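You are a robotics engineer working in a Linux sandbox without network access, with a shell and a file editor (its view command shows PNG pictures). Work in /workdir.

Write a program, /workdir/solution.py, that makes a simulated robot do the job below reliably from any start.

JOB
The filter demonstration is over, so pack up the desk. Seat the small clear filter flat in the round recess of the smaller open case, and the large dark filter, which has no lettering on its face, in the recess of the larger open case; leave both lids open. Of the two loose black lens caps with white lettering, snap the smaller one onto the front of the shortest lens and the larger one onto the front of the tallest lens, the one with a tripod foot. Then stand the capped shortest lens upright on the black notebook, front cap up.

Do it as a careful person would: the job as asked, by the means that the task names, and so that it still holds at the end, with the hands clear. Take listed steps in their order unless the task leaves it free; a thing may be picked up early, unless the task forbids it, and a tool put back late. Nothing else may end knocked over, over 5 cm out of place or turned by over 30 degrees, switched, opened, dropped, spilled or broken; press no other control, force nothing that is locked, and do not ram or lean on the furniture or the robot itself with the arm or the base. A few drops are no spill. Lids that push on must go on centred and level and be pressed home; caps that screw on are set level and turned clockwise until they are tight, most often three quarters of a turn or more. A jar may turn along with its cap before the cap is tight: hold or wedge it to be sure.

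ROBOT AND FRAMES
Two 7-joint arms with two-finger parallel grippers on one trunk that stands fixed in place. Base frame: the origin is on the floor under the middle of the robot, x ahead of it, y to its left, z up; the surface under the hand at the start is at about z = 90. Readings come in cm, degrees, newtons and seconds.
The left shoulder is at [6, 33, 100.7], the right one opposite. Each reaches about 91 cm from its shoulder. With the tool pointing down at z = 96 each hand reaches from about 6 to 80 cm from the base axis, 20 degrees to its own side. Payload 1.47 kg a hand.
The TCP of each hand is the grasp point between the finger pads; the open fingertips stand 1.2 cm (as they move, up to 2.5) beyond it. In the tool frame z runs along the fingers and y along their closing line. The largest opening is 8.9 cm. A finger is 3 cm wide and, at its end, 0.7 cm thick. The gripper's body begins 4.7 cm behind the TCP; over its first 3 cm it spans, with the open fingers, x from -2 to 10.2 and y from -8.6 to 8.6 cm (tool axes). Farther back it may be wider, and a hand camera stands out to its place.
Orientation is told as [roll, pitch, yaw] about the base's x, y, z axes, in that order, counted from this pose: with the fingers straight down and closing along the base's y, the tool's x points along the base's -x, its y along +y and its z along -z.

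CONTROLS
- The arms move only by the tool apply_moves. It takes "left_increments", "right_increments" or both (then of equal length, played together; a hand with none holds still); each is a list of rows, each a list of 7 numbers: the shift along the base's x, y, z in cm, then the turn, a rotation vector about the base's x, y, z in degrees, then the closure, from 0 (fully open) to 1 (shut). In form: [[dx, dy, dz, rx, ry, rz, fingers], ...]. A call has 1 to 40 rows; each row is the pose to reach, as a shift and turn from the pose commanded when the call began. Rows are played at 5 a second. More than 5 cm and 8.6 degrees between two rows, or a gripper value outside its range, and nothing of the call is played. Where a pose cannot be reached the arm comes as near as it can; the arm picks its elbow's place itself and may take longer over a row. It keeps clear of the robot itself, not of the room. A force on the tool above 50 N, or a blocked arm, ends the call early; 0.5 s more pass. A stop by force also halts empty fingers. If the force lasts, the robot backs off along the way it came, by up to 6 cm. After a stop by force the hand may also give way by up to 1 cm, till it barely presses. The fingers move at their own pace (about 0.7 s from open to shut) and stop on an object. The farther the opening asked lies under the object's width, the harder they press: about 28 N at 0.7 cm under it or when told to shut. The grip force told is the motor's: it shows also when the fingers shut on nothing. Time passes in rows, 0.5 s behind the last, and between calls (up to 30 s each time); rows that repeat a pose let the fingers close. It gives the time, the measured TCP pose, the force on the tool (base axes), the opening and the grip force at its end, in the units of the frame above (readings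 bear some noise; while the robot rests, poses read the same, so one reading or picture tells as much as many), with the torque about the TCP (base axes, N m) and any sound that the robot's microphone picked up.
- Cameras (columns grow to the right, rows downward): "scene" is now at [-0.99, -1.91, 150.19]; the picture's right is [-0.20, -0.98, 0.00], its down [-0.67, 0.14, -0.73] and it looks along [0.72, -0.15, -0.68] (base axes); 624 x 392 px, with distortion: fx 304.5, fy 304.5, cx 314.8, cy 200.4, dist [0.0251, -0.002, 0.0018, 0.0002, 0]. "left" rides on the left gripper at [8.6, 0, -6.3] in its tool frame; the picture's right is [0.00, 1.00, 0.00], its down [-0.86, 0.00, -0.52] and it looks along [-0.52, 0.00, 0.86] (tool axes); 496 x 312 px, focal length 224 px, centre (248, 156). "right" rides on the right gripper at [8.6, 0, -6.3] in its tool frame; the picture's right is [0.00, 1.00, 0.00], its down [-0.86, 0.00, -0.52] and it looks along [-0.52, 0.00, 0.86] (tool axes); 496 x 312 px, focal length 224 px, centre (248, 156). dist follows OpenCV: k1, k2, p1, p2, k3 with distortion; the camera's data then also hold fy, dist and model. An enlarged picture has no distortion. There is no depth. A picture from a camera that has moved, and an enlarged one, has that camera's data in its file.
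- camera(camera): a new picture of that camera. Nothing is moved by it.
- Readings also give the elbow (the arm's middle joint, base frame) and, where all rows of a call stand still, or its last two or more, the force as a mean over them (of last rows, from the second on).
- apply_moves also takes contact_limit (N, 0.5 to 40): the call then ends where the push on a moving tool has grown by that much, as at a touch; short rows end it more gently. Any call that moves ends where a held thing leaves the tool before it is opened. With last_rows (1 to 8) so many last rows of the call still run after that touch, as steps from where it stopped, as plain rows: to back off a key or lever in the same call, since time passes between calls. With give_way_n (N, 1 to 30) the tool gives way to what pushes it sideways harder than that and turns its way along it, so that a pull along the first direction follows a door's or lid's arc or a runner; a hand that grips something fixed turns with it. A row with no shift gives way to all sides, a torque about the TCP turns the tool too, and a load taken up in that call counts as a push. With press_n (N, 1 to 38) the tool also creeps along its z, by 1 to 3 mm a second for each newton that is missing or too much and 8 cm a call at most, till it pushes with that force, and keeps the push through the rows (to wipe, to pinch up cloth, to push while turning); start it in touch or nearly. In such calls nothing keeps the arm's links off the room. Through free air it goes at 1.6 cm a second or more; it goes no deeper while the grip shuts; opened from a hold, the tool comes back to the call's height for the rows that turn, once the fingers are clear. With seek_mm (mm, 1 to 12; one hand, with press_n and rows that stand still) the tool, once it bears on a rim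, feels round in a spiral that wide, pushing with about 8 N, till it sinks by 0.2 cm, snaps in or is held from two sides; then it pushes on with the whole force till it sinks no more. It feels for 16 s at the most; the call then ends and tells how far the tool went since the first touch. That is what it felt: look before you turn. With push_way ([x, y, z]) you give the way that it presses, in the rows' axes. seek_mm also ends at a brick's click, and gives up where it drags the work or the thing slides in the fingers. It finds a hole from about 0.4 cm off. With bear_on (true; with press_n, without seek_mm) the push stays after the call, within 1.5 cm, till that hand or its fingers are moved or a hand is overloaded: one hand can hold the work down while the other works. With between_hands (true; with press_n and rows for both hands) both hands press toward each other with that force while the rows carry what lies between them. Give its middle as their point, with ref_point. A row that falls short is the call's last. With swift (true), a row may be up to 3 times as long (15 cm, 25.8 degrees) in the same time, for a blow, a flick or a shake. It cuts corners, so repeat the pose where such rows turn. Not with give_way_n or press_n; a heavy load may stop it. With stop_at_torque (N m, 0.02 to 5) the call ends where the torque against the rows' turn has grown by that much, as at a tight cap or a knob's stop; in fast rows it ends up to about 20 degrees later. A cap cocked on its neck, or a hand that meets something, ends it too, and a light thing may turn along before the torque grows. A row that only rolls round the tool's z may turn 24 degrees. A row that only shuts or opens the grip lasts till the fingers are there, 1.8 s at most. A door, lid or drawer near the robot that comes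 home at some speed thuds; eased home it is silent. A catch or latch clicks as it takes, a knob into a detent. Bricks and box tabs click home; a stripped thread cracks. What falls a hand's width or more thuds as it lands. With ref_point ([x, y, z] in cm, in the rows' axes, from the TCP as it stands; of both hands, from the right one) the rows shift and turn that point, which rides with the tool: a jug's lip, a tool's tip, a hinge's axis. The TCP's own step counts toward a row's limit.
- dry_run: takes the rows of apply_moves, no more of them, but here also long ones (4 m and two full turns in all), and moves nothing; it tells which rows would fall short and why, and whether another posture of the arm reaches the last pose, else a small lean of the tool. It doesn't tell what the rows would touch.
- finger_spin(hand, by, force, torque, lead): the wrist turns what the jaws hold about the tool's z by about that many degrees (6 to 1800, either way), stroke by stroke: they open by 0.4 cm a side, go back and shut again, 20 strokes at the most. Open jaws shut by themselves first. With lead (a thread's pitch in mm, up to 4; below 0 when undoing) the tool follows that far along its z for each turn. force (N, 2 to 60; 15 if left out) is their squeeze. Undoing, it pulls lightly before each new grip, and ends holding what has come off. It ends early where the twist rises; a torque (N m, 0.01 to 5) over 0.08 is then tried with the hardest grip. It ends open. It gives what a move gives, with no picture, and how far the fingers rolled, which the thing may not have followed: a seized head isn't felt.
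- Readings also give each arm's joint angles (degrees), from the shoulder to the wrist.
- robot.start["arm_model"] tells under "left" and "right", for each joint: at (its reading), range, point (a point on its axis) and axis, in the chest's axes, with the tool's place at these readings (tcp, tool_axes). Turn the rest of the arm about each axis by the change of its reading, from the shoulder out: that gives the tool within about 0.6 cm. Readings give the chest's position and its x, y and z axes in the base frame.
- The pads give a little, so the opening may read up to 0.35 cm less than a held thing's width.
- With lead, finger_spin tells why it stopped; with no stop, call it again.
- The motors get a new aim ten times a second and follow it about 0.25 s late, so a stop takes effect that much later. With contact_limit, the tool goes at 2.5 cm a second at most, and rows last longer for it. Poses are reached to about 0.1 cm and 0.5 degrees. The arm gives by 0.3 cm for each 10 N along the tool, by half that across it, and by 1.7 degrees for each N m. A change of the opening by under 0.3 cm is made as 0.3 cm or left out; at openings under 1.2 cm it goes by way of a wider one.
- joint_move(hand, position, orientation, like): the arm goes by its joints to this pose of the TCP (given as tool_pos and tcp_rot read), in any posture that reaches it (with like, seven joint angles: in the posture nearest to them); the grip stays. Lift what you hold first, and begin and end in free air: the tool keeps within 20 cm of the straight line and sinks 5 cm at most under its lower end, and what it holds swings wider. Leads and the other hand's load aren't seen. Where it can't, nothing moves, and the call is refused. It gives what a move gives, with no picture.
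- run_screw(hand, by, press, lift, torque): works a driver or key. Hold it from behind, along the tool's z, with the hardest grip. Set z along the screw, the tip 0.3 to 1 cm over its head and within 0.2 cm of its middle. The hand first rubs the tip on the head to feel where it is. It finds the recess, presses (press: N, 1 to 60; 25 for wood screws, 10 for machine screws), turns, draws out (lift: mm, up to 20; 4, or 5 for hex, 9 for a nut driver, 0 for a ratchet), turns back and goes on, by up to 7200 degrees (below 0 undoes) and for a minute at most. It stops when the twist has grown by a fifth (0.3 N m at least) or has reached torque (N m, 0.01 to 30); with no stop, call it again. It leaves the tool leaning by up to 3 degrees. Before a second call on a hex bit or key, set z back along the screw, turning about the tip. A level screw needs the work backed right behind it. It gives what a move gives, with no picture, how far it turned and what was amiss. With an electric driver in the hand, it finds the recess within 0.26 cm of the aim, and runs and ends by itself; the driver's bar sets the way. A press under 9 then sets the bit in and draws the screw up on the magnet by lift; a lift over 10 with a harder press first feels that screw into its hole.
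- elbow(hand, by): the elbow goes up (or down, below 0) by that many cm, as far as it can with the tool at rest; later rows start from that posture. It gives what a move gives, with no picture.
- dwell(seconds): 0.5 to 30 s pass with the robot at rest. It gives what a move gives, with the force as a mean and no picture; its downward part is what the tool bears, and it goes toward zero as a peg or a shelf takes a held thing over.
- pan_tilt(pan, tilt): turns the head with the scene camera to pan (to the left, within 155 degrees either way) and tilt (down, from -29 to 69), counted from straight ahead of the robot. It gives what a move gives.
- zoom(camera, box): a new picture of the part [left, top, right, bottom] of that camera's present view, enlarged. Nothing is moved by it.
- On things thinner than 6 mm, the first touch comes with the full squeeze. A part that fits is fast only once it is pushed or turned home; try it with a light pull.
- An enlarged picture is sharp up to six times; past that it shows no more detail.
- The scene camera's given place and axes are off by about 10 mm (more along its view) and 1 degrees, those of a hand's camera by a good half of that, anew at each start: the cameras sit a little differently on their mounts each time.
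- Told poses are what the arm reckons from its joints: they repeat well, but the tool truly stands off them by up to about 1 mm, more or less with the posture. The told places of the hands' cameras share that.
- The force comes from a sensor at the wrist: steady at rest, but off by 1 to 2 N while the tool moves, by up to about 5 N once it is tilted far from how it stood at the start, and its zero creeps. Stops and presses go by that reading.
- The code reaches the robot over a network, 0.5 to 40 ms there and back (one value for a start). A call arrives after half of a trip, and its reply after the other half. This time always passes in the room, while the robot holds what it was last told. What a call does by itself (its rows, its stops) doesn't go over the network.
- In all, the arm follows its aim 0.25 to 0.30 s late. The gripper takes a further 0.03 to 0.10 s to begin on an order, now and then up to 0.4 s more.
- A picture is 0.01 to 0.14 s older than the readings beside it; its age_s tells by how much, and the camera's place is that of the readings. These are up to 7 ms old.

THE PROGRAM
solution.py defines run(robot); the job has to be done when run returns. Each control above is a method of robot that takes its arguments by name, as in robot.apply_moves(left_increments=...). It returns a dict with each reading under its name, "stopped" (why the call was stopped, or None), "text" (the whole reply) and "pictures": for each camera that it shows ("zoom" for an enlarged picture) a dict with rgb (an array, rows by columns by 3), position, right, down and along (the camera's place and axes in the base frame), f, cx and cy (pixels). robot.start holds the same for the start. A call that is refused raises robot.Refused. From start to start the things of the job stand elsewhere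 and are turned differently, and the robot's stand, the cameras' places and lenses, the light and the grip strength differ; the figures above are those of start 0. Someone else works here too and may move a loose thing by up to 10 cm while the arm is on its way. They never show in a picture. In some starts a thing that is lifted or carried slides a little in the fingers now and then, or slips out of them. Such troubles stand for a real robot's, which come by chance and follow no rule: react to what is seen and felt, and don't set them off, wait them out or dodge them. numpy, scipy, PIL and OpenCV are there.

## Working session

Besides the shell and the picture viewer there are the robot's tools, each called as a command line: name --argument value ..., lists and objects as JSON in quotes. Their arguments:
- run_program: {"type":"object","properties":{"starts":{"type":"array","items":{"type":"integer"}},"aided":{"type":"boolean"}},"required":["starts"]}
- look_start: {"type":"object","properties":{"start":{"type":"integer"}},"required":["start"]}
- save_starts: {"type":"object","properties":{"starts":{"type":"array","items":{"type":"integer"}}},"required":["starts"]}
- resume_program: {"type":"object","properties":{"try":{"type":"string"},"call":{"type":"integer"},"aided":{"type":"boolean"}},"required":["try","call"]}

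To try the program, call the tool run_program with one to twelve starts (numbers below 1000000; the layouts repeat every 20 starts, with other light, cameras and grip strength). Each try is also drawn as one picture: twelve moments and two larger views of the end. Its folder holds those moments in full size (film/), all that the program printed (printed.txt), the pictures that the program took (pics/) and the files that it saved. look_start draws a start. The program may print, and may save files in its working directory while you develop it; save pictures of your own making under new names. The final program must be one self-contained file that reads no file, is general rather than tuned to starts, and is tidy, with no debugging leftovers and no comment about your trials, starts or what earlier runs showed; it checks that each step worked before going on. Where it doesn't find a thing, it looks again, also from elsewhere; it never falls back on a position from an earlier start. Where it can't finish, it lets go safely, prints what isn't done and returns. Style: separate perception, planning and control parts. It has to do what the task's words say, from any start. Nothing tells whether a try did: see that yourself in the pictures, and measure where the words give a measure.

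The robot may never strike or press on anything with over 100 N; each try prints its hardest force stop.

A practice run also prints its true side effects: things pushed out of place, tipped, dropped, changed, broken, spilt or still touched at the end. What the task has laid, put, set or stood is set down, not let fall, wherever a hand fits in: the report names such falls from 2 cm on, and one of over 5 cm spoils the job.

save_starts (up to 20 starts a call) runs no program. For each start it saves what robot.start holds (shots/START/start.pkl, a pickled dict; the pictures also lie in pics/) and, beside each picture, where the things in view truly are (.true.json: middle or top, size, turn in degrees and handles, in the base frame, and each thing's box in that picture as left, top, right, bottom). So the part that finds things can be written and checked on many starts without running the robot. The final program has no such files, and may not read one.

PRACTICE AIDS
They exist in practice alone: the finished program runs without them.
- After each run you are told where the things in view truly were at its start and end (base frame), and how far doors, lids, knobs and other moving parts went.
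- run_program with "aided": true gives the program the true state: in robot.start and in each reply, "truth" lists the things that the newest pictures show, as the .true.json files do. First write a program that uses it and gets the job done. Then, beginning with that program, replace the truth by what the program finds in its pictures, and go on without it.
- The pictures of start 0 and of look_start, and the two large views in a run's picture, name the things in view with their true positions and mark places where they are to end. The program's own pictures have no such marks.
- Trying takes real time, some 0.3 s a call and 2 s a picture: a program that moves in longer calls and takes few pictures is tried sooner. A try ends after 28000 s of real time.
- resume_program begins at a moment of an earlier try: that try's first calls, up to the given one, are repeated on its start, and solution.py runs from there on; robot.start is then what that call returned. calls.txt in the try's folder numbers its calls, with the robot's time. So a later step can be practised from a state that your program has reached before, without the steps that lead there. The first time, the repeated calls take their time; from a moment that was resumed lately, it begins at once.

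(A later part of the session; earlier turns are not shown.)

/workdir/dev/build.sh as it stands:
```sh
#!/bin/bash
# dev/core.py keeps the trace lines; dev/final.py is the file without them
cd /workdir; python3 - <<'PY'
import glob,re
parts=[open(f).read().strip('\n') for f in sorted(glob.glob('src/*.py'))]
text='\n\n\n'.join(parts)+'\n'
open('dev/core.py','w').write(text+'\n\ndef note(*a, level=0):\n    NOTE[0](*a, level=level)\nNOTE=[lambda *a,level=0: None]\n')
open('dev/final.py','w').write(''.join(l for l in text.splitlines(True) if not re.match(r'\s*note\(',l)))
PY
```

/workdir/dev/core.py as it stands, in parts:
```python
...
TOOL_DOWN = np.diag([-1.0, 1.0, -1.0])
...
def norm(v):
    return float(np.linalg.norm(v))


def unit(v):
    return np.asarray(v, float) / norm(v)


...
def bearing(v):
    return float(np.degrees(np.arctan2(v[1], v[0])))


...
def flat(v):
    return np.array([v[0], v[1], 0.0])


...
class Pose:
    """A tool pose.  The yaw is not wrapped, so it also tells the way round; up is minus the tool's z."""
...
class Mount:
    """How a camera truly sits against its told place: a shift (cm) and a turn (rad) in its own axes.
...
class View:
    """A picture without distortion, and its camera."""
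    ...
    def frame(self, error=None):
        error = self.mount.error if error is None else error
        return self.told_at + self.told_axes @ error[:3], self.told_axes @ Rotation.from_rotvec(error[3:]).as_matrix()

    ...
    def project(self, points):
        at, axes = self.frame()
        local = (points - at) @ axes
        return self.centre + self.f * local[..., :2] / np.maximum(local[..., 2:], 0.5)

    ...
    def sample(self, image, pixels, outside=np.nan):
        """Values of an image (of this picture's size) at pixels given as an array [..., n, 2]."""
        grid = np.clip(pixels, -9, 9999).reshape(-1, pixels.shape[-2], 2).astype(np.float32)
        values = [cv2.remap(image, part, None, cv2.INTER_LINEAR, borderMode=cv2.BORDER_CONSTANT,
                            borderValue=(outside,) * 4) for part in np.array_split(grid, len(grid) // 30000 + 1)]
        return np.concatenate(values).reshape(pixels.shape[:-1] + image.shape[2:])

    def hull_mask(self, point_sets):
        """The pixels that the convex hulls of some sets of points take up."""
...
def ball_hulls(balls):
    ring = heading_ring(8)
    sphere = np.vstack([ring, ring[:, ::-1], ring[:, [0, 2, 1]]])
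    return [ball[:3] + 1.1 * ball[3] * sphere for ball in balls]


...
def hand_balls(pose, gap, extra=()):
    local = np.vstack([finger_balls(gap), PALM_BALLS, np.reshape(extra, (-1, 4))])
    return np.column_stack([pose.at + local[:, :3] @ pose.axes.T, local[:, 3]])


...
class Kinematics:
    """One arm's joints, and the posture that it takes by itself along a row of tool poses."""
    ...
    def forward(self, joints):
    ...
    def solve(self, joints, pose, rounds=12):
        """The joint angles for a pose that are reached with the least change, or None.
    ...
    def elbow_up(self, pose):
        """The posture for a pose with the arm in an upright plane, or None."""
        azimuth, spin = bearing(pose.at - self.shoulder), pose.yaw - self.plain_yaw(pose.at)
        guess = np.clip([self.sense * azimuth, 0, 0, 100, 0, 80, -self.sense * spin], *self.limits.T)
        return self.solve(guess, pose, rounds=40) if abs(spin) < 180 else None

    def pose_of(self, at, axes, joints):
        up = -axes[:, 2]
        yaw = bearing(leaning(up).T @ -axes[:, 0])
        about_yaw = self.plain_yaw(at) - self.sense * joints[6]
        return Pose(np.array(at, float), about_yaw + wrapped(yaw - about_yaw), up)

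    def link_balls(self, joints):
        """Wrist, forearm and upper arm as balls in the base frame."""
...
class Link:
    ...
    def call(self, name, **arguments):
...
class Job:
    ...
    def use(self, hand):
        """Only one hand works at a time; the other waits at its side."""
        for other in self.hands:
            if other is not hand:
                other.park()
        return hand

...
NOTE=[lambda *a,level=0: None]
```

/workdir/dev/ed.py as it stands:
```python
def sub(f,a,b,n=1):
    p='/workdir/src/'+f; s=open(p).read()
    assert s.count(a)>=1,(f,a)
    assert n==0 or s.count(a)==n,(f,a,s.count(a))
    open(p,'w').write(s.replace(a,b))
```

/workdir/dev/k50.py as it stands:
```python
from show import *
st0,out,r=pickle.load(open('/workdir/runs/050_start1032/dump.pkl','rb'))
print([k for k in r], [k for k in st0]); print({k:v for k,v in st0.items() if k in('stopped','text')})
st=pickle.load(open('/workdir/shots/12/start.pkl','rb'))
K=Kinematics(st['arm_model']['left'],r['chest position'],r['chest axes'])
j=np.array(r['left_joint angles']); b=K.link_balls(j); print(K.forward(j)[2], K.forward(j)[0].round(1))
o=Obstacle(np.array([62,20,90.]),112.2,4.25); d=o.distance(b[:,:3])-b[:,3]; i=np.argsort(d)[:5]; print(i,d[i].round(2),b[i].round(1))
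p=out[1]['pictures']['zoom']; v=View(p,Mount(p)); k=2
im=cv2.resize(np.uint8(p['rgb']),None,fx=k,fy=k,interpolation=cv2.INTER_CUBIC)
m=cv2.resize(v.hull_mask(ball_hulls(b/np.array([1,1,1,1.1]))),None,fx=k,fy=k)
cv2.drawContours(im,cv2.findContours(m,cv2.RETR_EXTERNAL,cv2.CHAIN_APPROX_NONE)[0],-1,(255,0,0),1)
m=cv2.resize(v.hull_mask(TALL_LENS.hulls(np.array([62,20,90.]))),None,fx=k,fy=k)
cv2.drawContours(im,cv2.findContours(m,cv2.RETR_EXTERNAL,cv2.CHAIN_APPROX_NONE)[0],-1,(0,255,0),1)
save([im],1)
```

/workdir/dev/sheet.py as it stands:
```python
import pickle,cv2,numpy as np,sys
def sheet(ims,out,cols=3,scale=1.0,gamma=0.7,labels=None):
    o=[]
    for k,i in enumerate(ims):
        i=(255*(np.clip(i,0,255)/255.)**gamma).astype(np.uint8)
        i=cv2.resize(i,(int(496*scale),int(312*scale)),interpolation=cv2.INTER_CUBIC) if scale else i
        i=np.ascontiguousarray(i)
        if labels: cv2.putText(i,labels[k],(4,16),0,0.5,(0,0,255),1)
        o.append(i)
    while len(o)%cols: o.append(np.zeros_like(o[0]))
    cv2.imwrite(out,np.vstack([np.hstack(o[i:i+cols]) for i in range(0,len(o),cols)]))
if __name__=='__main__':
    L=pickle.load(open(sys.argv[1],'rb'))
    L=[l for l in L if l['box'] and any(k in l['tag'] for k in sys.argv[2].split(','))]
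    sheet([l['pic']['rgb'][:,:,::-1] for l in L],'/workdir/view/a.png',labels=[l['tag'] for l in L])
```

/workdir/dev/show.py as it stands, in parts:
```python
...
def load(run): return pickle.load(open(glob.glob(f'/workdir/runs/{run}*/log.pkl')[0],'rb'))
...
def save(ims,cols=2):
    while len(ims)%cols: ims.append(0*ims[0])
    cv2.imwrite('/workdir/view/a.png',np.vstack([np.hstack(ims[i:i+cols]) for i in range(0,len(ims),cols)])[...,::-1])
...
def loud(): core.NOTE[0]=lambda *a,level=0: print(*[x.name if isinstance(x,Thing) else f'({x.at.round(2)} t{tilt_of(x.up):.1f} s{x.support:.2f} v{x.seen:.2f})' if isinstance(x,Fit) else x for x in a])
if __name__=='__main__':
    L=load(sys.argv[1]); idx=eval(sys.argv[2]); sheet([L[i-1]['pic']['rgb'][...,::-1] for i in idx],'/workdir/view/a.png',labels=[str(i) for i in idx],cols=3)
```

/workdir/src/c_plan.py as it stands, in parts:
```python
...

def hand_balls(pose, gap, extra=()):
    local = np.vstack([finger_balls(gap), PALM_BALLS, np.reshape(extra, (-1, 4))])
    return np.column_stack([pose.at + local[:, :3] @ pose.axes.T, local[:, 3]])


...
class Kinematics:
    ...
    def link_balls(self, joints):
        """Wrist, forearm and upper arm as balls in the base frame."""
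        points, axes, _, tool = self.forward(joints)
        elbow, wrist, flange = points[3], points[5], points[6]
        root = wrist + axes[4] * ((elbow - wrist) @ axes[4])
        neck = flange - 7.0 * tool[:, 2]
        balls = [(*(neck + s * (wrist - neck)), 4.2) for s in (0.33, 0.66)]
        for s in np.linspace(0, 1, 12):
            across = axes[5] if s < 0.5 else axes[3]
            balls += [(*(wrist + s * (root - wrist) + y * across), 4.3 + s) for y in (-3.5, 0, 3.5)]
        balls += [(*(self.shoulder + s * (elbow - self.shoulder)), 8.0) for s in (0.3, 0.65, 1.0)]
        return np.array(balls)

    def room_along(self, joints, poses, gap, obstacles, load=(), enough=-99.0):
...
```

run_program --starts '[0]'

```text
start 0: the program ran to its end; ended at 38 s after 28 calls; force stops 0; side effects: none; picture: runs/051_start0/film.png
truly, at the start (base frame, cm): 58mm UV filter middle [42.4, -4.5, 90.3], turned -67.0 degrees; 58mm UV filter case top [59.4, 1.5, 90.3], turned 147.0 degrees; 77mm polarizing filter middle [34.0, -13.0, 90.2], turned -90.0 degrees; 77mm polarizing filter case top [49.0, -13.0, 90.3], turned 90.0 degrees; standard prime lens middle [43.0, -26.0, 93.6], turned -90.0 degrees; telephoto zoom lens middle [47.0, 15.0, 101.5], turned -90.0 degrees; standard prime rear cap middle [43.0, -26.0, 90.7], turned -90.0 degrees; notebook middle [47.0, -43.0, 90.6], turned -90.0 degrees; telephoto lens focus ring middle [47.0, 15.0, 107.3], turned to 0.0 degrees (shut 0.0, open 110.0); telephoto lens zoom ring middle [47.0, 15.0, 102.5], turned to 0.0 degrees (shut 0.0, open 80.0); standard lens focus ring middle [43.0, -26.0, 94.9], turned to 0.0 degrees (shut 0.0, open 110.0); tripod collar middle [47.0, 13.6, 97.2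], turned to 0.0 degrees (shut 0.0, open 90.0); standard prime front cap middle [32.0, -29.0, 90.4], turned -90.0 degrees; 77mm polarizer ring middle [34.0, -13.0, 90.6], turned to -0.0 degrees (shut 0.0, open 360.0); telephoto zoom front cap middle [33.0, 15.0, 90.4], turned -90.0 degrees; telephoto zoom rear cap middle [47.0, 15.0, 90.7], turned -90.0 degrees
truly, at the end (base frame, cm): 58mm UV filter middle [42.4, -4.5, 90.3], turned -67.0 degrees; 58mm UV filter case top [59.4, 1.5, 90.3], turned 147.0 degrees; 77mm polarizing filter middle [34.0, -13.0, 90.2], turned -90.0 degrees; 77mm polarizing filter case top [49.0, -13.0, 90.3], turned 90.0 degrees; standard prime lens middle [43.0, -26.0, 93.6], turned -90.0 degrees; telephoto zoom lens middle [47.0, 15.0, 101.5], turned -90.0 degrees; standard prime rear cap middle [43.0, -26.0, 90.7], turned -90.0 degrees; notebook middle [47.0, -43.0, 90.6], turned -90.0 degrees; 58mm neutral density filter case lid middle [65.4, -32.6, 91.2], turned to -0.0 degrees (shut 0.0, open 175.0); 77mm UV filter case lid middle [78.0, -30.3, 91.2], turned to -0.0 degrees (shut 0.0, open 175.0); 58mm neutral density filter middle [65.3, -32.6, 90.6], turned -46.0 degrees; 77mm UV filter middle [77.9, -30.3, 90.6], turned -46.0 degrees; 58mm neutral density filter case middle [65.4, -32.6, 90.3], turned -71.0 degrees; 58mm polarizing filter case lid middle [75.7, -6.2, 92.6], turned to -0.0 degrees (shut 0.0, open 175.0); 77mm UV filter case middle [77.9, -30.3, 90.3], turned -71.0 degrees; 58mm polarizer ring middle [75.7, -6.3, 92.3], turned to 0.0 degrees (shut 0.0, open 360.0)
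truly, parts that move: telephoto lens focus ring turns from 0 (shut) to 110 (open) degrees: 0 at the start, 0 to 0 on the way, 0 at the end; telephoto lens zoom ring turns from 0 (shut) to 80 (open) degrees: 0 at the start, 0 to 0 on the way, 0 at the end; standard lens focus ring turns from 0 (shut) to 110 (open) degrees: 0 at the start, 0 to 0 on the way, 0 at the end; tripod collar turns from 0 (shut) to 90 (open) degrees: 0 at the start, 0 to 0 on the way, 0 at the end; 77mm polarizer ring turns from 0 (shut) to 360 (open) degrees: -0 at the start, -0 to -0 on the way, -0 at the end; 58mm UV filter case lid turns from 0 (shut) to 175 (open) degrees: 175 at the start, 175 to 175 on the way, 175 at the end; 58mm polarizing filter case lid turns from 0 (shut) to 175 (open) degrees: -0 at the start, -0 to -0 on the way, -0 at the end; 58mm polarizer ring turns from 0 (shut) to 360 (open) degrees: 0 at the start, 0 to 0 on the way, 0 at the end
[ 13.7  23.3  -3.3  42.4   1.6 114.5  -0.7]
joint_move was refused: it found no way there; nothing moved
joint_move was refused: it found no way there; nothing moved
True
[ 10.4  22.3   2.6  44.1  -1.  113.4   0.4]
joint_move was refused: it found no way there; nothing moved
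joint_move was refused: it found no way there; nothing moved
True
```

```bash
cd /workdir/dev && cat > k51.py <<'E'
from show import *
import sys
model,out=pickle.load(open(glob.glob(f'/workdir/runs/{sys.argv[1]}_*/dump.pkl')[0],'rb'))
ims=[]
for side,cam,p,r in out:
    K=Kinematics(model[side],r['chest position'],r['chest axes'])
    j=np.array(r[side+'_joint angles']); b=K.link_balls(j); P,A,tcp,tool=K.forward(j)
    hb=hand_balls(K.pose_of(tcp,tool,j),8.9)
    v=View(p,Mount(p)); im=np.uint8(p['rgb']).copy()
    for bb,c in((b[:-3],(255,0,0)),(hb,(0,160,0))):
        m=v.hull_mask(ball_hulls(bb/np.array([1,1,1,1.1])))
        cv2.drawContours(im,cv2.findContours(m,cv2.RETR_EXTERNAL,cv2.CHAIN_APPROX_NONE)[0],-1,c,1)
    for q in v.project(P[2:]): cv2.circle(im,tuple(int(x) for x in q),2,(0,0,255),-1)
    ims.append(cv2.resize(im,(624,392)))
save([ims[i] for i in eval(sys.argv[2])] if len(sys.argv)>2 else ims,2)
E
python3 k51.py 051
```

```text
(no output)
```

View /workdir/view/a.png

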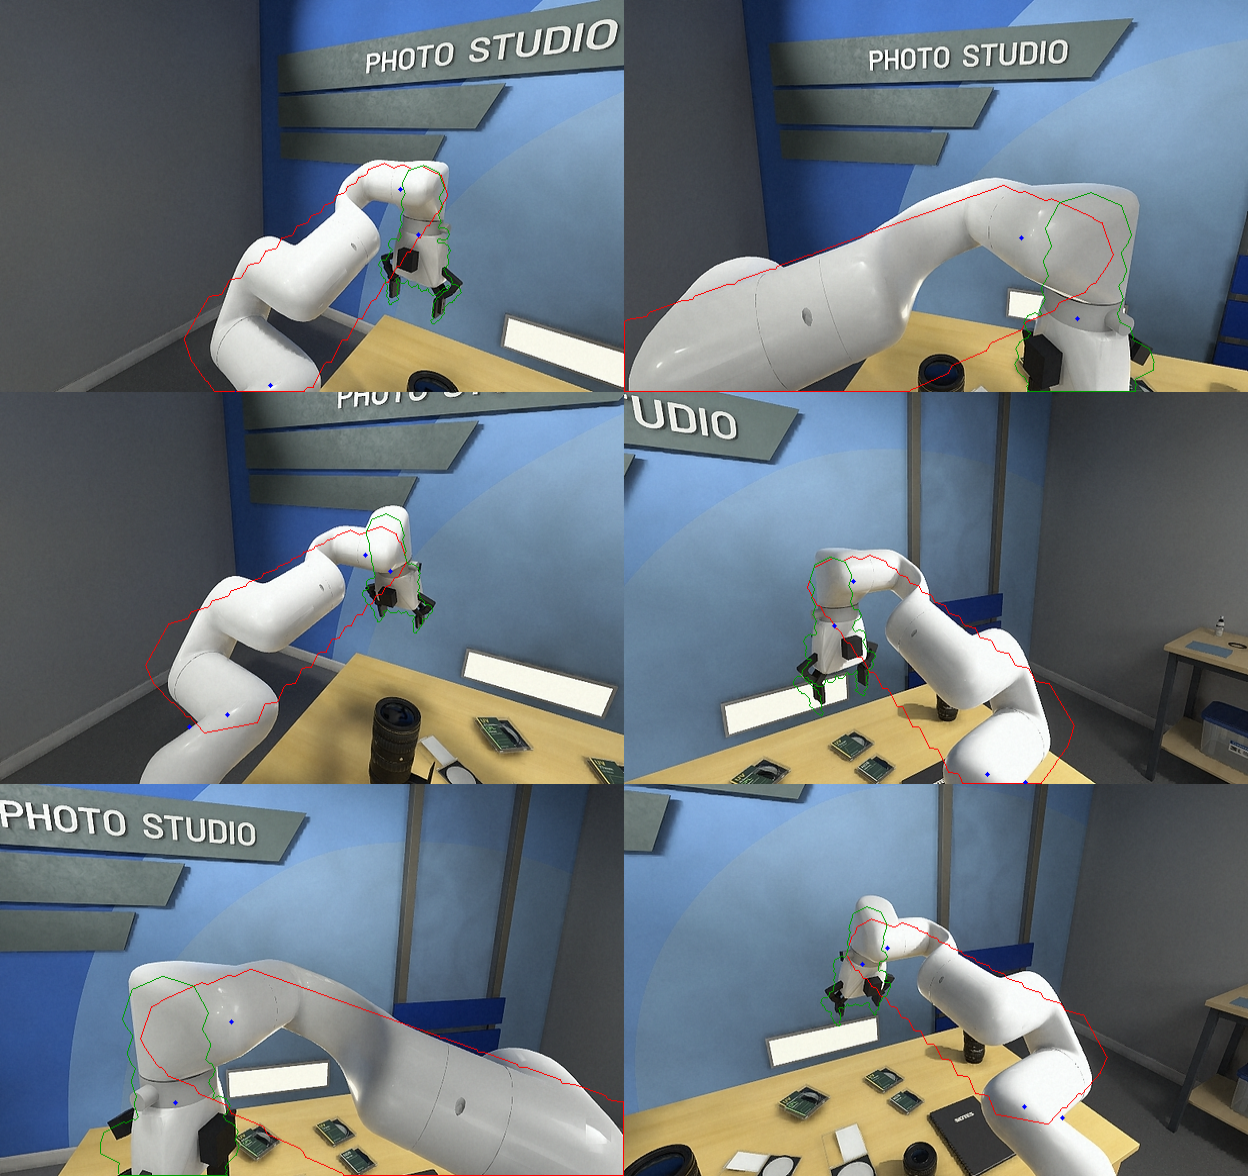

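```bash
cd /workdir && cat > solution.py <<'E'
import sys; sys.path.insert(0,'/workdir/dev')
import pickle, numpy as np
import core
from core import *
def run(robot):
    core.NOTE[0]=lambda *a,level=0: None
    J=Job(robot); out=[]
    def shot(cam,tag):
        r=J.link.call('zoom',camera=cam,box=[0,0,624,392] if cam=='scene' else [0,0,496,312])
        out.append((tag,cam,r['pictures']['zoom'],{k:v for k,v in J.link.reading.items() if k not in('pictures','truth','text')}))
    me=J.hands[0]; J.use(me); K=me.arm.kinematics; rng=np.random.default_rng(1)
    for j5 in list(range(0,171,20))+list(range(150,-171,-30))+[-150,-110,-70,-40,-20]:
        for _ in range(30):
            j=np.array([rng.uniform(25,60),rng.uniform(5,35),rng.uniform(-20,20),rng.uniform(35,75),j5,rng.uniform(40,115),rng.uniform(-90,90)])
            P,A,tcp,tool=K.forward(j)
            if tcp[2]<120 or P[5][2]<128 or norm(tcp-[0,0,150])<35: continue
            ang=Rotation.from_matrix(tool@TOOL_DOWN).as_euler('xyz',degrees=True)
            try: J.link.call('joint_move',hand='left',position=[*map(float,tcp)],orientation=[*map(float,ang)],like=[*map(float,j)])
            except Trouble as e: continue
            P=K.forward(me.arm.joints)[0]; d=(P[5]*2+P[3])/3-[0,0,150]
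            J.link.call('pan_tilt',pan=bearing(d),tilt=float(np.degrees(np.arctan2(-d[2],norm(d[:2])))))
            shot('scene','left'); break
    print(len(out),[int(r['left_joint angles'][4]) for *_,r in out])
    pickle.dump((robot.start['arm_model'],out),open('dump.pkl','wb'))
E
```

```text
(no output)
```

run_program --starts '[0]' --aided true

```text
start 0: the program ran to its end; ended at 97 s after 82 calls; force stops 0; side effects: none; picture: runs/052_start0/film.png
truly, at the start (base frame, cm): 58mm UV filter middle [42.4, -4.5, 90.3], turned -67.0 degrees; 58mm UV filter case top [59.4, 1.5, 90.3], turned 147.0 degrees; 77mm polarizing filter middle [34.0, -13.0, 90.2], turned -90.0 degrees; 77mm polarizing filter case top [49.0, -13.0, 90.3], turned 90.0 degrees; standard prime lens middle [43.0, -26.0, 93.6], turned -90.0 degrees; telephoto zoom lens middle [47.0, 15.0, 101.5], turned -90.0 degrees; standard prime rear cap middle [43.0, -26.0, 90.7], turned -90.0 degrees; notebook middle [47.0, -43.0, 90.6], turned -90.0 degrees; telephoto lens focus ring middle [47.0, 15.0, 107.3], turned to 0.0 degrees (shut 0.0, open 110.0); telephoto lens zoom ring middle [47.0, 15.0, 102.5], turned to 0.0 degrees (shut 0.0, open 80.0); standard lens focus ring middle [43.0, -26.0, 94.9], turned to 0.0 degrees (shut 0.0, open 110.0); tripod collar middle [47.0, 13.6, 97.2], turned to 0.0 degrees (shut 0.0, open 90.0); standard prime front cap middle [32.0, -29.0, 90.4], turned -90.0 degrees; 77mm polarizer ring middle [34.0, -13.0, 90.6], turned to -0.0 degrees (shut 0.0, open 360.0); telephoto zoom front cap middle [33.0, 15.0, 90.4], turned -90.0 degrees; telephoto zoom rear cap middle [47.0, 15.0, 90.7], turned -90.0 degrees
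truly, at the end (base frame, cm): 58mm UV filter middle [42.4, -4.5, 90.3], turned -67.0 degrees; 58mm UV filter case top [59.4, 1.5, 90.3], turned 147.0 degrees; 77mm polarizing filter middle [34.0, -13.0, 90.2], turned -90.0 degrees; 77mm polarizing filter case top [49.0, -13.0, 90.3], turned 90.0 degrees; standard prime lens middle [43.0, -26.0, 93.6], turned -90.0 degrees; telephoto zoom lens middle [47.0, 15.0, 101.5], turned -90.0 degrees; standard prime rear cap middle [43.0, -26.0, 90.7], turned -90.0 degrees; notebook middle [47.0, -43.0, 90.6], turned -90.0 degrees; telephoto lens focus ring middle [47.0, 15.0, 107.3], turned to 0.0 degrees (shut 0.0, open 110.0); telephoto lens zoom ring middle [47.0, 15.0, 102.5], turned to 0.0 degrees (shut 0.0, open 80.0); tripod collar middle [47.0, 13.6, 97.2], turned to 0.0 degrees (shut 0.0, open 90.0); telephoto zoom rear cap middle [47.0, 15.0, 90.7], turned -90.0 degrees; 58mm UV filter case middle [59.4, 1.5, 90.4], turned 147.0 degrees; 58mm UV filter case lid middle [63.6, 8.1, 90.5], turned to 175.0 degrees (shut 0.0, open 175.0); telephoto zoom front cap middle [33.0, 15.0, 90.4], turned -90.0 degrees; 77mm polarizing filter case middle [49.0, -13.0, 90.4], turned 90.0 degrees
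truly, parts that move: telephoto lens focus ring turns from 0 (shut) to 110 (open) degrees: 0 at the start, 0 to 0 on the way, 0 at the end; telephoto lens zoom ring turns from 0 (shut) to 80 (open) degrees: 0 at the start, 0 to 0 on the way, 0 at the end; standard lens focus ring turns from 0 (shut) to 110 (open) degrees: 0 at the start, 0 to 0 on the way, 0 at the end; tripod collar turns from 0 (shut) to 90 (open) degrees: 0 at the start, 0 to 0 on the way, 0 at the end; 77mm polarizer ring turns from 0 (shut) to 360 (open) degrees: -0 at the start, -0 to -0 on the way, -0 at the end; 58mm polarizing filter case lid turns from 0 (shut) to 175 (open) degrees: -0 at the start, -0 to -0 on the way, -0 at the end; 58mm polarizer ring turns from 0 (shut) to 360 (open) degrees: 0 at the start, 0 to 0 on the way, 0 at the end; 77mm polarizing filter case lid turns from 0 (shut) to 175 (open) degrees: 175 at the start, 175 to 175 on the way, 175 at the end
25 [0, 19, 42, 58, 78, 100, 118, 139, 159, 147, 117, 90, 61, 29, 0, -31, -59, -89, -119, -149, -151, -111, -68, -40, -20]
```

```bash
cd /workdir/dev && cat > k52.py <<'E'
from show import *
import sys
model,out=pickle.load(open(glob.glob('/workdir/runs/052_*/dump.pkl')[0],'rb'))
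data=[]
for side,cam,p,r in out:
    K=Kinematics(model[side],r['chest position'],r['chest axes']); j=np.array(r[side+'_joint angles'])
    rgb=cv2.GaussianBlur(np.float32(p['rgb']),(0,0),.6); R,G,B=np.moveaxis(rgb,-1,0)
    bg=(B>1.22*R)|((R>1.35*B)&(G>1.2*B))
    data.append((K,j,View(p,Mount(p)),np.float32(bg)))
def frames(K,j):
    P,A,tcp,tool=K.forward(j)
    z=-A[4] if (P[5]-P[3])@A[4]<0 else A[4]
    f5=(P[5],np.array([np.cross(A[5],z),A[5],z]))
    u=-tool[:,2]; f6=(P[5],np.array([np.cross(A[5],u),A[5],u]))
    f4=(P[3],np.array([np.cross(A[3],z),A[3],z]))
    return f4,f5,f6
def carve(i,rx,ry,rz):
    g=np.stack(np.meshgrid(*[np.arange(a,b,.25) for a,b in(rx,ry,rz)],indexing='ij'),-1); n=0
    for K,j,v,bg in data:
        o,M=frames(K,j)[i]; n=n+(v.sample(bg,v.project(o+g@M),0)>.5)
    return g,n
if __name__=='__main__':
  ims=[]
  for i,rr in((1,((-10,10),(-10,16),(-38,10))),(2,((-10,16),(-10,16),(-22,14))),(0,((-12,12),(-12,14),(-12,20)))):
    g,n=carve(i,*rr); occ=n<=1
    K,j=data[0][:2]; o,M=frames(K,j)[i]; b=K.link_balls(j)
    if i==2: b=np.vstack([b,hand_balls(K.pose_of(*K.forward(j)[2:],j),8.9)[-5:]])
    loc=(b[:,:3]-o)@M.T
    for ax in(0,1):
        pr=occ.any(ax); k=3; im=cv2.resize(np.uint8(np.dstack([pr*120+100]*3)),None,fx=k,fy=k,interpolation=cv2.INTER_NEAREST)
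        a0=rr[1-ax][0]; z0=rr[2][0]
        for a in range(-40,41,5):
            cv2.line(im,(0,int((a-a0)*4*k)),(999,int((a-a0)*4*k)),(0,0,0) if a==0 else (70,70,70)); cv2.line(im,(int((a-z0)*4*k),0),(int((a-z0)*4*k),999),(0,0,0) if a==0 else (70,70,70))
        m=np.zeros(im.shape[:2],np.uint8)
        for q,rad in zip(loc,b[:,3]):
            if rad<7.9: cv2.circle(m,(int((q[2]-z0)*4*k),int((q[1-ax]-a0)*4*k)),int(rad*4*k),1,-1)
        cv2.drawContours(im,cv2.findContours(m,cv2.RETR_EXTERNAL,cv2.CHAIN_APPROX_NONE)[0],-1,(255,0,0),1)
        c=np.zeros((320,600,3),np.uint8); c[:im.shape[0],:im.shape[1]]=im; cv2.putText(c,f'link{4+i} '+'yx'[ax]+' down, z right',(5,15),0,.5,(255,255,0)); ims.append(c)
  save(ims,2)
E
python3 k52.py
```

```text
(no output)
```

View /workdir/view/a.png

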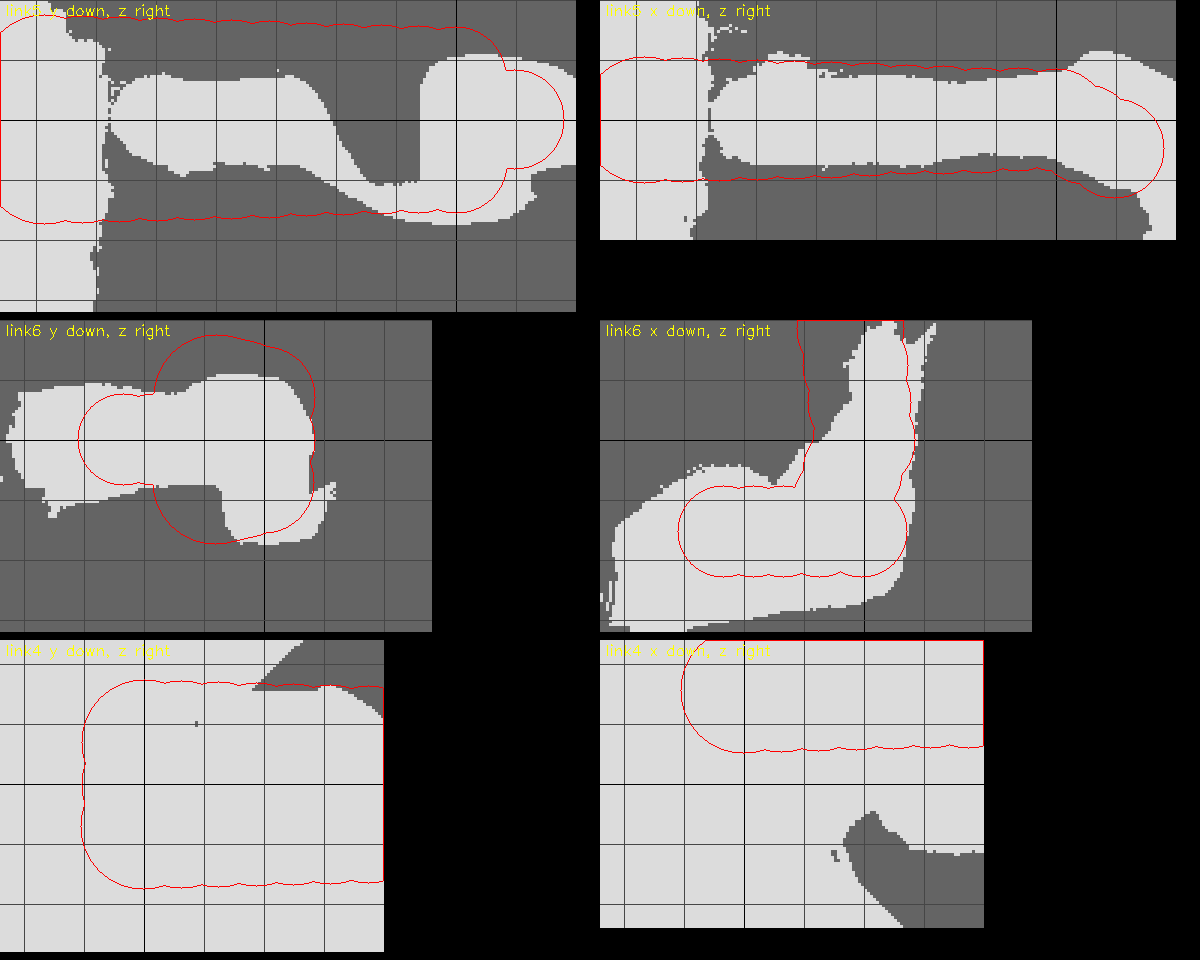

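```bash
cd /workdir/dev && PYTHONPATH=. python3 - <<'E'
from ed import sub
sub('c_plan.py','''        """Wrist, forearm and upper arm as balls in the base frame."""
        points, axes, _, tool = self.forward(joints)
        elbow, wrist, flange = points[3], points[5], points[6]
        root = wrist + axes[4] * ((elbow - wrist) @ axes[4])
        neck = flange - 7.0 * tool[:, 2]
        balls = [(*(neck + s * (wrist - neck)), 4.2) for s in (0.33, 0.66)]
        for s in np.linspace(0, 1, 12):
            across = axes[5] if s < 0.5 else axes[3]
            balls += [(*(wrist + s * (root - wrist) + y * across), 4.3 + s) for y in (-3.5, 0, 3.5)]
        balls += [(*(self.shoulder + s * (elbow - self.shoulder)), 8.0) for s in (0.3, 0.65, 1.0)]
        return np.array(balls)
''','''        """Wrist, forearm and upper arm as balls in the base frame.  The forearm bears the wrist from the outside."""
        points, axes, _, tool = self.forward(joints)
        elbow, wrist, outward = points[3], points[5], axes[5] * np.sign(self.shoulder[1])
        back, neck = axes[4] * np.sign((elbow - wrist) @ axes[4]), points[6] - 9.0 * tool[:, 2]
        forearm = wrist + FOREARM_BALLS[:, :3] @ [np.cross(outward, back), outward, back]
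        balls = [(*(neck + s * (wrist - neck)), 4.4) for s in (0.2, 0.6)]
        balls += [(*(wrist + length * back + y * axes[3]), 5.2) for length in (27, 31, 35) for y in (-3.5, 0, 3.5)]
        balls += [(*(self.shoulder + s * (elbow - self.shoulder)), 8.0) for s in (0.3, 0.65, 1.0)]
        return np.vstack([np.column_stack([forearm, FOREARM_BALLS[:, 3]]), balls])
''')
sub('c_plan.py','''

def hand_balls(''','''FOREARM_BALLS = np.array(
    [(0, 0, z, 4.4) for z in np.arange(0, 25, 3)]
    + [(x, y, z, 2.6) for x, z in ((-1.9, 0), (1.9, 0), (0, -1.9)) for y in (-3.5, 3.5, 6.6)]
    + [(x, np.interp(z, (6, 24), (6.6, 2.4)), z, 2.6) for x in (-1.9, 1.9) for z in np.arange(2, 25, 2)])


def hand_balls(''')
E
bash build.sh 2>/dev/null || (cd .. && bash dev/build.sh); cat > k52b.py <<'E'
from k52 import *
from scipy.spatial import ConvexHull
g,n=carve(1,(-10,10),(-10,12),(-27,5)); occ=n<=1
K,j=data[0][:2]; o,M=frames(K,j)[1]; b=K.link_balls(j); loc=(b[:,:3]-o)@M.T
ims=[]
for z in(2,0,-3,-6,-9,-12,-16,-22):
    k=3; iz=int((z+27)*4); pr=occ[:,:,iz]
    im=cv2.resize(np.uint8(np.dstack([pr*120+100]*3)),None,fx=k,fy=k,interpolation=cv2.INTER_NEAREST)
    for a in range(-10,11,5):
        cv2.line(im,(0,int((a+10)*4*k)),(999,int((a+10)*4*k)),(0,0,0) if a==0 else (70,70,70)); cv2.line(im,(int((a+10)*4*k),0),(int((a+10)*4*k),999),(0,0,0) if a==0 else (70,70,70))
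    m=np.zeros(im.shape[:2],np.uint8)
    for q,rad in zip(loc,b[:,3]):
        r2=rad**2-(q[2]-z)**2
        if r2>0: cv2.circle(m,(int((q[1]+10)*4*k),int((q[0]+10)*4*k)),int(np.sqrt(r2)*4*k),1,-1)
    cv2.drawContours(im,cv2.findContours(m,cv2.RETR_EXTERNAL,cv2.CHAIN_APPROX_NONE)[0],-1,(255,0,0),1)
    cv2.putText(im,f'z={z}',(5,15),0,.5,(255,255,0)); ims.append(im)
save(ims,4)
E
python3 k52b.py; cp ../view/a.png ../view/b.png; python3 k51.py 051 '[1,4]'; python3 k50.py 2>&1 | tail -5 | cut -c1-200; python3 k51.py 051 '[1,4]'
```

```text
[18 11 19 20 21] [-0.78 -0.52 -0.35  0.17  1.02] [[ 62.1  15.3 113.9   2.6]
 [ 63.8  14.4 113.4   2.6]
 [ 60.4  16.1 114.5   2.6]
 [ 58.7  17.  115.    2.6]
 [ 56.7  17.5 115.5   2.6]]
```

View /workdir/view/b.png

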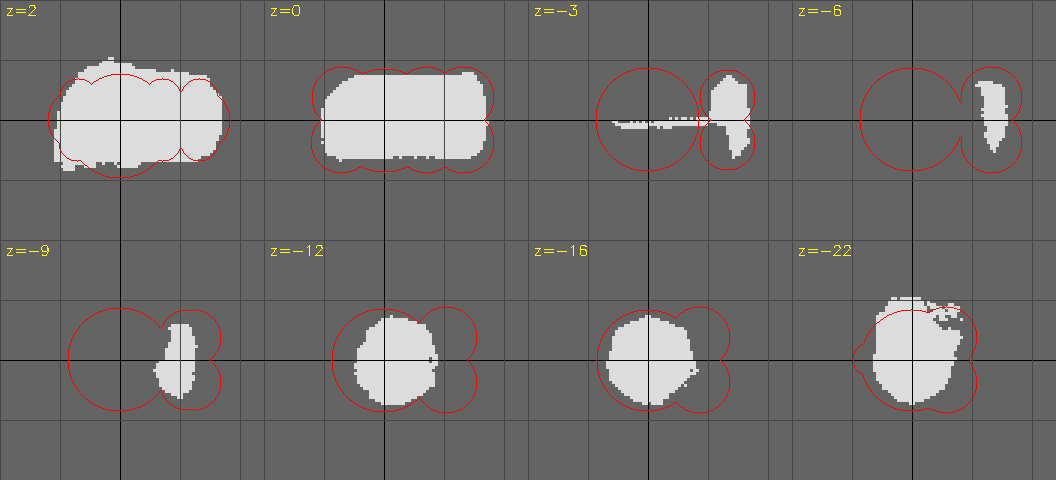

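View /workdir/view/a.png

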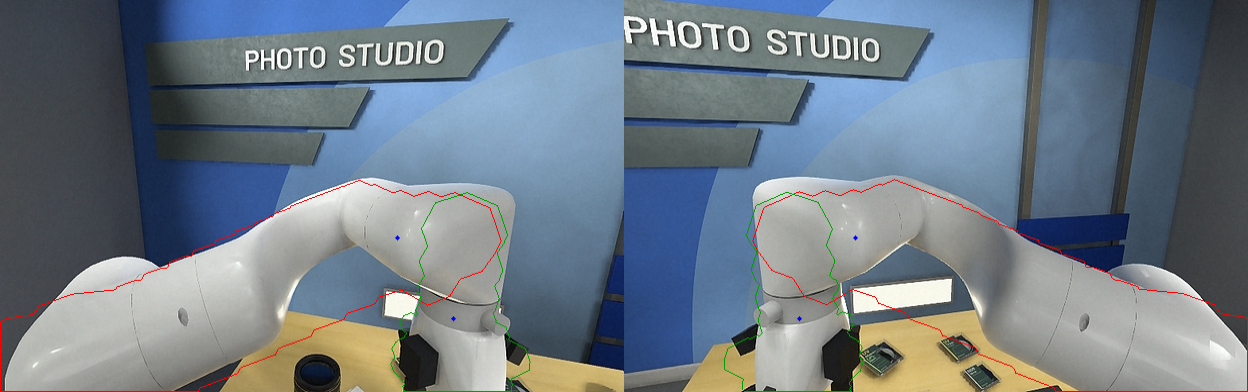

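```bash
cd /workdir && grep -n "TROUBLE\|fell\|on top\|plan " runs/049_start1032/trace.txt | cut -c1-170 | tail -32; grep -n " go " runs/049_start1032/trace.txt | tail -22 | cut -c1-170
```

```text
399:685s #78 TROUBLE the fingers did not get down beside the dark filter
439:747s #87 plan dark filter left (merit 3.71 yaw 166 lean 8)
446:777s #88 TROUBLE the fingers did not get down beside the dark filter
486:839s #97 plan dark filter left (merit 3.71 yaw 166 lean 8)
493:867s #98 TROUBLE the fingers did not get down beside the dark filter
533:929s #107 plan dark filter left (merit 3.71 yaw 166 lean 8)
544:963s #108 TROUBLE the left arm did not arrive: stopped in row 9 (left hand): the held thing left the tool; the commanded pose is now the measured one
545:963s #108 fell dark filter [60.9 -6.0 t0 z90.7 y-77.0] [61.1 -7.2 89.9] [62.  -7.4 96. ]
550:985s #110 on top dark filter [60.9 -6.0 t0 z90.7 y-77.0] large case [60.71859672 -6.01907887 90.2626789 ]
611:1081s #122 plan dark filter right (merit 4.10 yaw 212 lean 0)
620:1098s #123 TROUBLE the dark filter has slipped
621:1098s #123 fell dark filter [48.9 -6.2 t11 z89.7 y-82.0] [48.8 -5.9 89.9] [48.8 -5.9 95.5]
623:1098s #123 TROUBLE the right arm did not arrive: stopped in row 1 (right hand): the held thing left the tool; the commanded pose is now the measured one
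650:1130s #129 plan small cap right (merit 3.77 yaw 152 lean 0)
707:1246s #137 plan large cap left (merit 4.05 yaw 133 lean 0)
719:1267s #139 TROUBLE the left hand finds no clear way
748:1319s #145 plan large cap left (merit 4.30 yaw 179 lean 0)
760:1341s #147 TROUBLE the left arm did not arrive: stopped in row 6 (left hand): the held thing left the tool; the commanded pose is now the measured one
761:1341s #147 fell large cap [61.8 20.3 t0 z112.1 y-56.0] [61.8 20.4 89.9] [ 61.8  20.4 117.3]
767:1352s #149 on top large cap [61.8 20.3 t0 z112.1 y-56.0] tall lens [ 62.00051848  20.24995298 111.86061168]
791:1375s #155 TROUBLE the left hand finds no clear way
797:1387s #157 on top large cap [61.8 20.3 t0 z112.1 y-56.0] tall lens [ 62.00952014  20.23383367 111.86061168]
822:1410s #163 TROUBLE the left hand finds no clear way
828:1421s #165 on top large cap [61.8 20.3 t0 z112.1 y-56.0] tall lens [ 62.0248749   20.22948437 111.86061168]
852:1440s #170 TROUBLE the left hand finds no clear way
858:1451s #172 on top large cap [61.8 20.3 t0 z112.1 y-56.0] tall lens [ 62.01741754  20.23503506 111.86061168]
882:1476s #178 TROUBLE the left hand finds no clear way
888:1488s #180 on top large cap [61.8 20.3 t0 z112.1 y-56.0] tall lens [ 61.99725583  20.24965615 111.86061168]
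913:1512s #186 TROUBLE the left hand finds no clear way
919:1524s #188 on top large cap [61.8 20.3 t0 z112.1 y-56.0] tall lens [ 62.01708729  20.23046477 111.86061168]
943:1543s #193 TROUBLE the left hand finds no clear way
960:1564s #197 plan short lens right (merit 4.10 yaw 193 lean 0)
749:1321s #145 go left [((47.0), (33.8), (99.7), 119), ((46.0), (32.1), (99.7), 179), ((46.0), (32.1), (97.7), 179)]
751:1325s #146 go left [((46.0), (32.1), (97.7), 179), ((47.9), (32.0), (97.7), 179), ((47.9), (32.0), (95.3), 179)]
757:1336s #146 go left [((47.9), (32.0), (117.6), 179), ((59.8), (20.4), (117.6), 177), ((59.8), (20.4), (117.6), 177)]
759:1339s #147 go left [((59.8), (20.4), (117.6), 177), ((58.9), (21.1), (117.6), 177), ((61.8), (20.4), (117.3), 177)]
762:1343s #147 go left [((55.9), (21.8), (121.6), 177), ((55.5), (20.5), (121.6), 107), ((55.5), (20.5), (121.6), 107)]
763:1346s #148 go left [((55.5), (20.5), (121.6), 107), ((56.1), (23.0), (121.6), 227), ((56.1), (23.0), (121.6), 227)]
792:1378s #155 go left [((49.9), (22.9), (123.9), 167), ((52.6), (21.2), (123.9), 107), ((55.5), (20.5), (121.6), 107)]
793:1382s #156 go left [((55.5), (20.5), (121.6), 107), ((56.1), (23.0), (121.6), 227), ((56.1), (23.0), (121.6), 227)]
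823:1412s #163 go left [((49.8), (22.7), (123.9), 167), ((52.6), (21.2), (123.9), 107), ((55.5), (20.5), (121.6), 107)]
824:1416s #164 go left [((55.5), (20.5), (121.6), 107), ((56.1), (23.0), (121.6), 227), ((56.1), (23.0), (121.6), 227)]
853:1442s #170 go left [((49.8), (22.9), (123.9), 167), ((52.6), (21.2), (123.9), 107), ((55.5), (20.5), (121.6), 107)]
854:1446s #171 go left [((55.5), (20.5), (121.6), 107), ((56.1), (23.0), (121.6), 227), ((56.1), (23.0), (121.6), 227)]
883:1478s #178 go left [((49.9), (23.0), (123.9), 167), ((52.6), (21.2), (123.9), 107), ((55.5), (20.5), (121.6), 107)]
884:1483s #179 go left [((55.5), (20.5), (121.6), 107), ((56.1), (23.0), (121.6), 227), ((56.1), (23.0), (121.6), 227)]
914:1514s #186 go left [((49.8), (22.7), (123.9), 167), ((52.6), (21.2), (123.9), 107), ((55.5), (20.5), (121.6), 107)]
915:1518s #187 go left [((55.5), (20.5), (121.6), 107), ((56.1), (23.0), (121.6), 227), ((56.1), (23.0), (121.6), 227)]
954:1556s #195 go right [((49.5), (-21.4), (122.9), 133), ((53.7), (-20.3), (122.9), 133), ((56.6), (-19.5), (105.2), 133)]
956:1559s #196 go right [((56.6), (-19.5), (105.2), 133), ((57.4), (-22.8), (105.2), 253), ((57.4), (-22.8), (105.0), 253)]
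961:1566s #197 go right [((57.4), (-22.8), (105.0), 253), ((56.2), (-21.4), (105.0), 193), ((56.2), (-21.4), (103.2), 193)]
963:1570s #198 go right [((56.2), (-21.4), (103.2), 193), ((58.1), (-21.0), (103.2), 193), ((58.1), (-21.0), (99.7), 193)]
968:1582s #198 go right [((58.1), (-21.0), (101.0), 193), ((62.2), (-37.9), (101.0), 195), ((62.2), (-37.9), (101.0), 195)]
976:1605s #199 go right [((56.2), (-37.4), (122.9), 195), ((50.8), (-36.9), (122.9), 195), ((50.8), (-36.9), (122.9), 195)]
```

```bash
cd /workdir && sed -n '708,720p;765,792p' runs/049_start1032/trace.txt | grep -v lettered | cut -c1-190; grep -n "^1[23][0-9][0-9]\.\|" runs/049_start1032/calls.txt | sed -n '1p' | cut -c1-200; awk '$0 ~ /134[0-9]\.|135[0-9]\./' runs/049_start1032/calls.txt | cut -c1-120 | head -20
```

```text
1247s #137 go left [((47.5), (22.0), (99.6), 103), ((46.6), (21.5), (99.6), 133), ((46.6), (21.5), (97.6), 133)]
1250s #138 confirmed large cap [48.0 20.0 t0 z90.0 y-90.0] (-0.05,0.07,89.90 t0.0 s1.00 v1.00)
1251s #138 go left [((46.6), (21.5), (97.6), 133), ((48.0), (20.1), (97.6), 133), ((48.0), (20.1), (95.3), 133)]
1253s #138 settled 0 [ 0.   -0.01  0.01]
1258s #138 desk touch 0.01
1260s #138 settled 2 [ 0.04 -0.04 -0.03]
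1262s #138 gripped large cap left 7.92 27.6
1264s #138    true-grip [ 0.06 -0.01 -0.05] tilt 0
1264s #138 go left [((47.9), (20.1), (117.6), 133), ((59.9), (20.8), (117.6), 167), ((59.9), (20.8), (117.6), 167)]
1267s #139 confirmed tall lens [61.8 20.3 t0 z90.8 y-91.0] (0.07,0.06,89.95 t0.0 s0.86 v0.68)
1267s #139 go left []
1267s #139 TROUBLE the left hand finds no clear way
1267s #139 go left [((59.9), (20.8), (117.6), 167), ((47.9), (32.1), (117.6), 169), ((47.9), (32.1), (95.4), 169)]
1352s #149 on top large cap [61.8 20.3 t0 z112.1 y-56.0] tall lens [ 62.00051848  20.24995298 111.86061168]
1355s #150 seen dark filter 1.00 [48.79 -5.7  89.94] 0 
1355s #150 foot 267.00 4.96 267.00 0.42
1355s #150 seen tall lens 0.94 [61.86 20.39 89.94] 267 
1355s #150 seen large case 1.00 [63.86 -7.73 90.26] 0 
1355s #150 seen short lens 0.81 [ 57.88 -20.82  89.94] 0 
1358s #151 seen dark filter 1.00 [48.58 -8.26 89.94] 0 
1358s #151 seen notebook 0.79 [ 62.24 -40.88  89.94] 0 
1358s #151 foot 267.00 4.96 255.00 0.04
1358s #151 seen tall lens 0.64 [62.78 19.26 89.94] 267 
1358s #151 seen large case 0.72 [ 63.92 -10.12  90.26] 0 
1358s #151 seen short lens 0.89 [ 58.4  -23.61  89.94] 0 
1364s #152 seen dark filter 1.00 [49.01 -6.04 89.94] 0 
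1364s #152 seen large case 1.00 [64.19 -8.06 90.26] 0 
1367s #153 seen dark filter 0.95 [48.71 -5.68 89.94] 0 
1367s #153 foot 267.00 4.97 267.00 0.01
1367s #153 seen tall lens 0.89 [61.77 20.38 89.94] 267 
1367s #153 seen large case 1.00 [63.77 -7.71 90.26] 0 
1371s #154 seen large cap 0.26 [62.14 20.11 89.94] 0 MOVED
1375s #155 seen dark filter 0.96 [48.76 -5.71 89.94] 0 
1375s #155 foot 267.00 5.45 267.00 0.48
1375s #155 seen tall lens 0.94 [61.84 20.37 89.94] 267 
1375s #155 seen large case 1.00 [63.83 -7.75 90.26] 0 
1375s #155 seen short lens 0.78 [ 57.83 -20.83  89.94] 0 
1375s #155 TROUBLE the left hand finds no clear way
1378s #155 go left [((49.9), (22.9), (123.9), 167), ((52.6), (21.2), (123.9), 107), ((55.5), (20.5), (121.6), 107)]
1:1 3.5 s joint_move
792 1341.3 s apply_moves
793 1342.7 s apply_moves
794 1346.4 s apply_moves
795 1346.4 s zoom
796 1351.0 s apply_moves
797 1351.7 s apply_moves
798 1351.7 s zoom
799 1352.8 s apply_moves
800 1354.7 s joint_move
801 1354.7 s zoom
802 1356.7 s joint_move
803 1358.4 s joint_move
804 1358.4 s zoom
805 1359.6 s apply_moves
```

```bash
cd /workdir/dev && cat > k1032b.py <<'E'
from show import *
L=load('049_start1032'); l=L[138]; st=pickle.load(open('/workdir/shots/12/start.pkl','rb'))
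K=Kinematics(st['arm_model']['left'],st['chest position'],st['chest axes'])
j=np.array(l['read']['left_joint angles']); print(j); p,g=tool(l); print(p)
for at in([59.9,20.8,117.6],[61.8,20.4,117.6],[61.8,20.4,117.3],[61.8,20.4,116],[61.8,20.4,114]):
    K.limits[3,0]=20; q=Pose(np.array(at),167); print(at,np.round(K.solve(j,q,40),1),np.round(K.elbow_up(q),1))
    for lean in(8,14):
        out=unit(flat(q.at-K.shoulder)); q2=Pose(q.at,167,unit(UP-np.tan(np.radians(lean))*out)); print('   lean',lean,np.round(K.elbow_up(q2),1))
E
python3 k1032b.py; cd ..; grep -h "plan large cap" runs/*/trace.txt | grep -o "lean.*" | sort | uniq -c; for r in $(ls -d runs/*_start*/); do s=${r##*start}; s=${s%/}; if [ $((s%20)) = 12 ]; then echo $r $(grep -h "plan large cap" $r/trace.txt 2>/dev/null| tail -1); fi; done
```

```text
[ 13.9  25.1  -1.9  48.2   0.9 106.9  -0.4]
Pose(at=array([ 59.89,  20.71, 117.6 ]), yaw=167.2, up=array([ 3.40390647e-03, -7.73348577e-04,  9.99993908e-01]))
[59.9, 20.8, 117.6] [ 13.8  24.7  -1.9  48.8   0.8 106.5  -0.7] [ 12.7  24.6  -0.   49.    0.  106.4  -0.3]
   lean 8 [12.7 12.8 -0.  68.4  0.  90.8 -0.3]
   lean 14 [12.7  6.2 -0.  79.2  0.  80.6 -0.3]
[61.8, 20.4, 117.6] [ 13.4  35.4  -1.8  31.1   1.2 113.5  -0.7] [ 12.7  35.4  -0.   31.1   0.  113.5  -0.3]
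   lean 8 [12.7 17.9 -0.  61.4  0.  92.7 -0.3]
   lean 14 [12.7 10.6 -0.  73.6  0.  81.8 -0.3]
[61.8, 20.4, 117.3] [ 13.5  33.3  -1.9  35.3   1.1 111.3  -0.7] [ 12.7  33.3  -0.   35.3   0.  111.3  -0.3]
   lean 8 [12.7 17.6 -0.  62.4  0.  92.1 -0.3]
   lean 14 [12.7 10.4 -0.  74.4  0.  81.2 -0.3]
[61.8, 20.4, 116] [ 13.7  29.1  -1.9  44.8   1.  106.1  -0.7] [ 12.7  29.1  -0.   44.8   0.  106.1  -0.3]
   lean 8 [12.7 16.2 -0.  66.5  0.  89.3 -0.3]
   lean 14 [12.7  9.5 -0.  77.8  0.  78.8 -0.3]
[61.8, 20.4, 114] [ 13.9  25.3  -1.9  54.4   0.8 100.3  -0.7] [ 12.7  25.3  -0.   54.4   0.  100.3  -0.3]
   lean 8 [12.7 14.6 -0.  72.2  0.  85.2 -0.3]
   lean 14 [12.7  8.4 -0.  82.6  0.  75.1 -0.3]
    110 lean 0)
      1 lean 14)
      1 lean 22)
      2 lean 8)
runs/014_start32/
runs/024_start52/
runs/030_start52/ 649s #67 plan large cap left (merit 4.23 yaw 133 lean 8)
runs/042_start92/ 664s #67 plan large cap left (merit 4.23 yaw 133 lean 8)
runs/049_start1032/ 1319s #145 plan large cap left (merit 4.30 yaw 179 lean 0)
runs/050_start1032/
```

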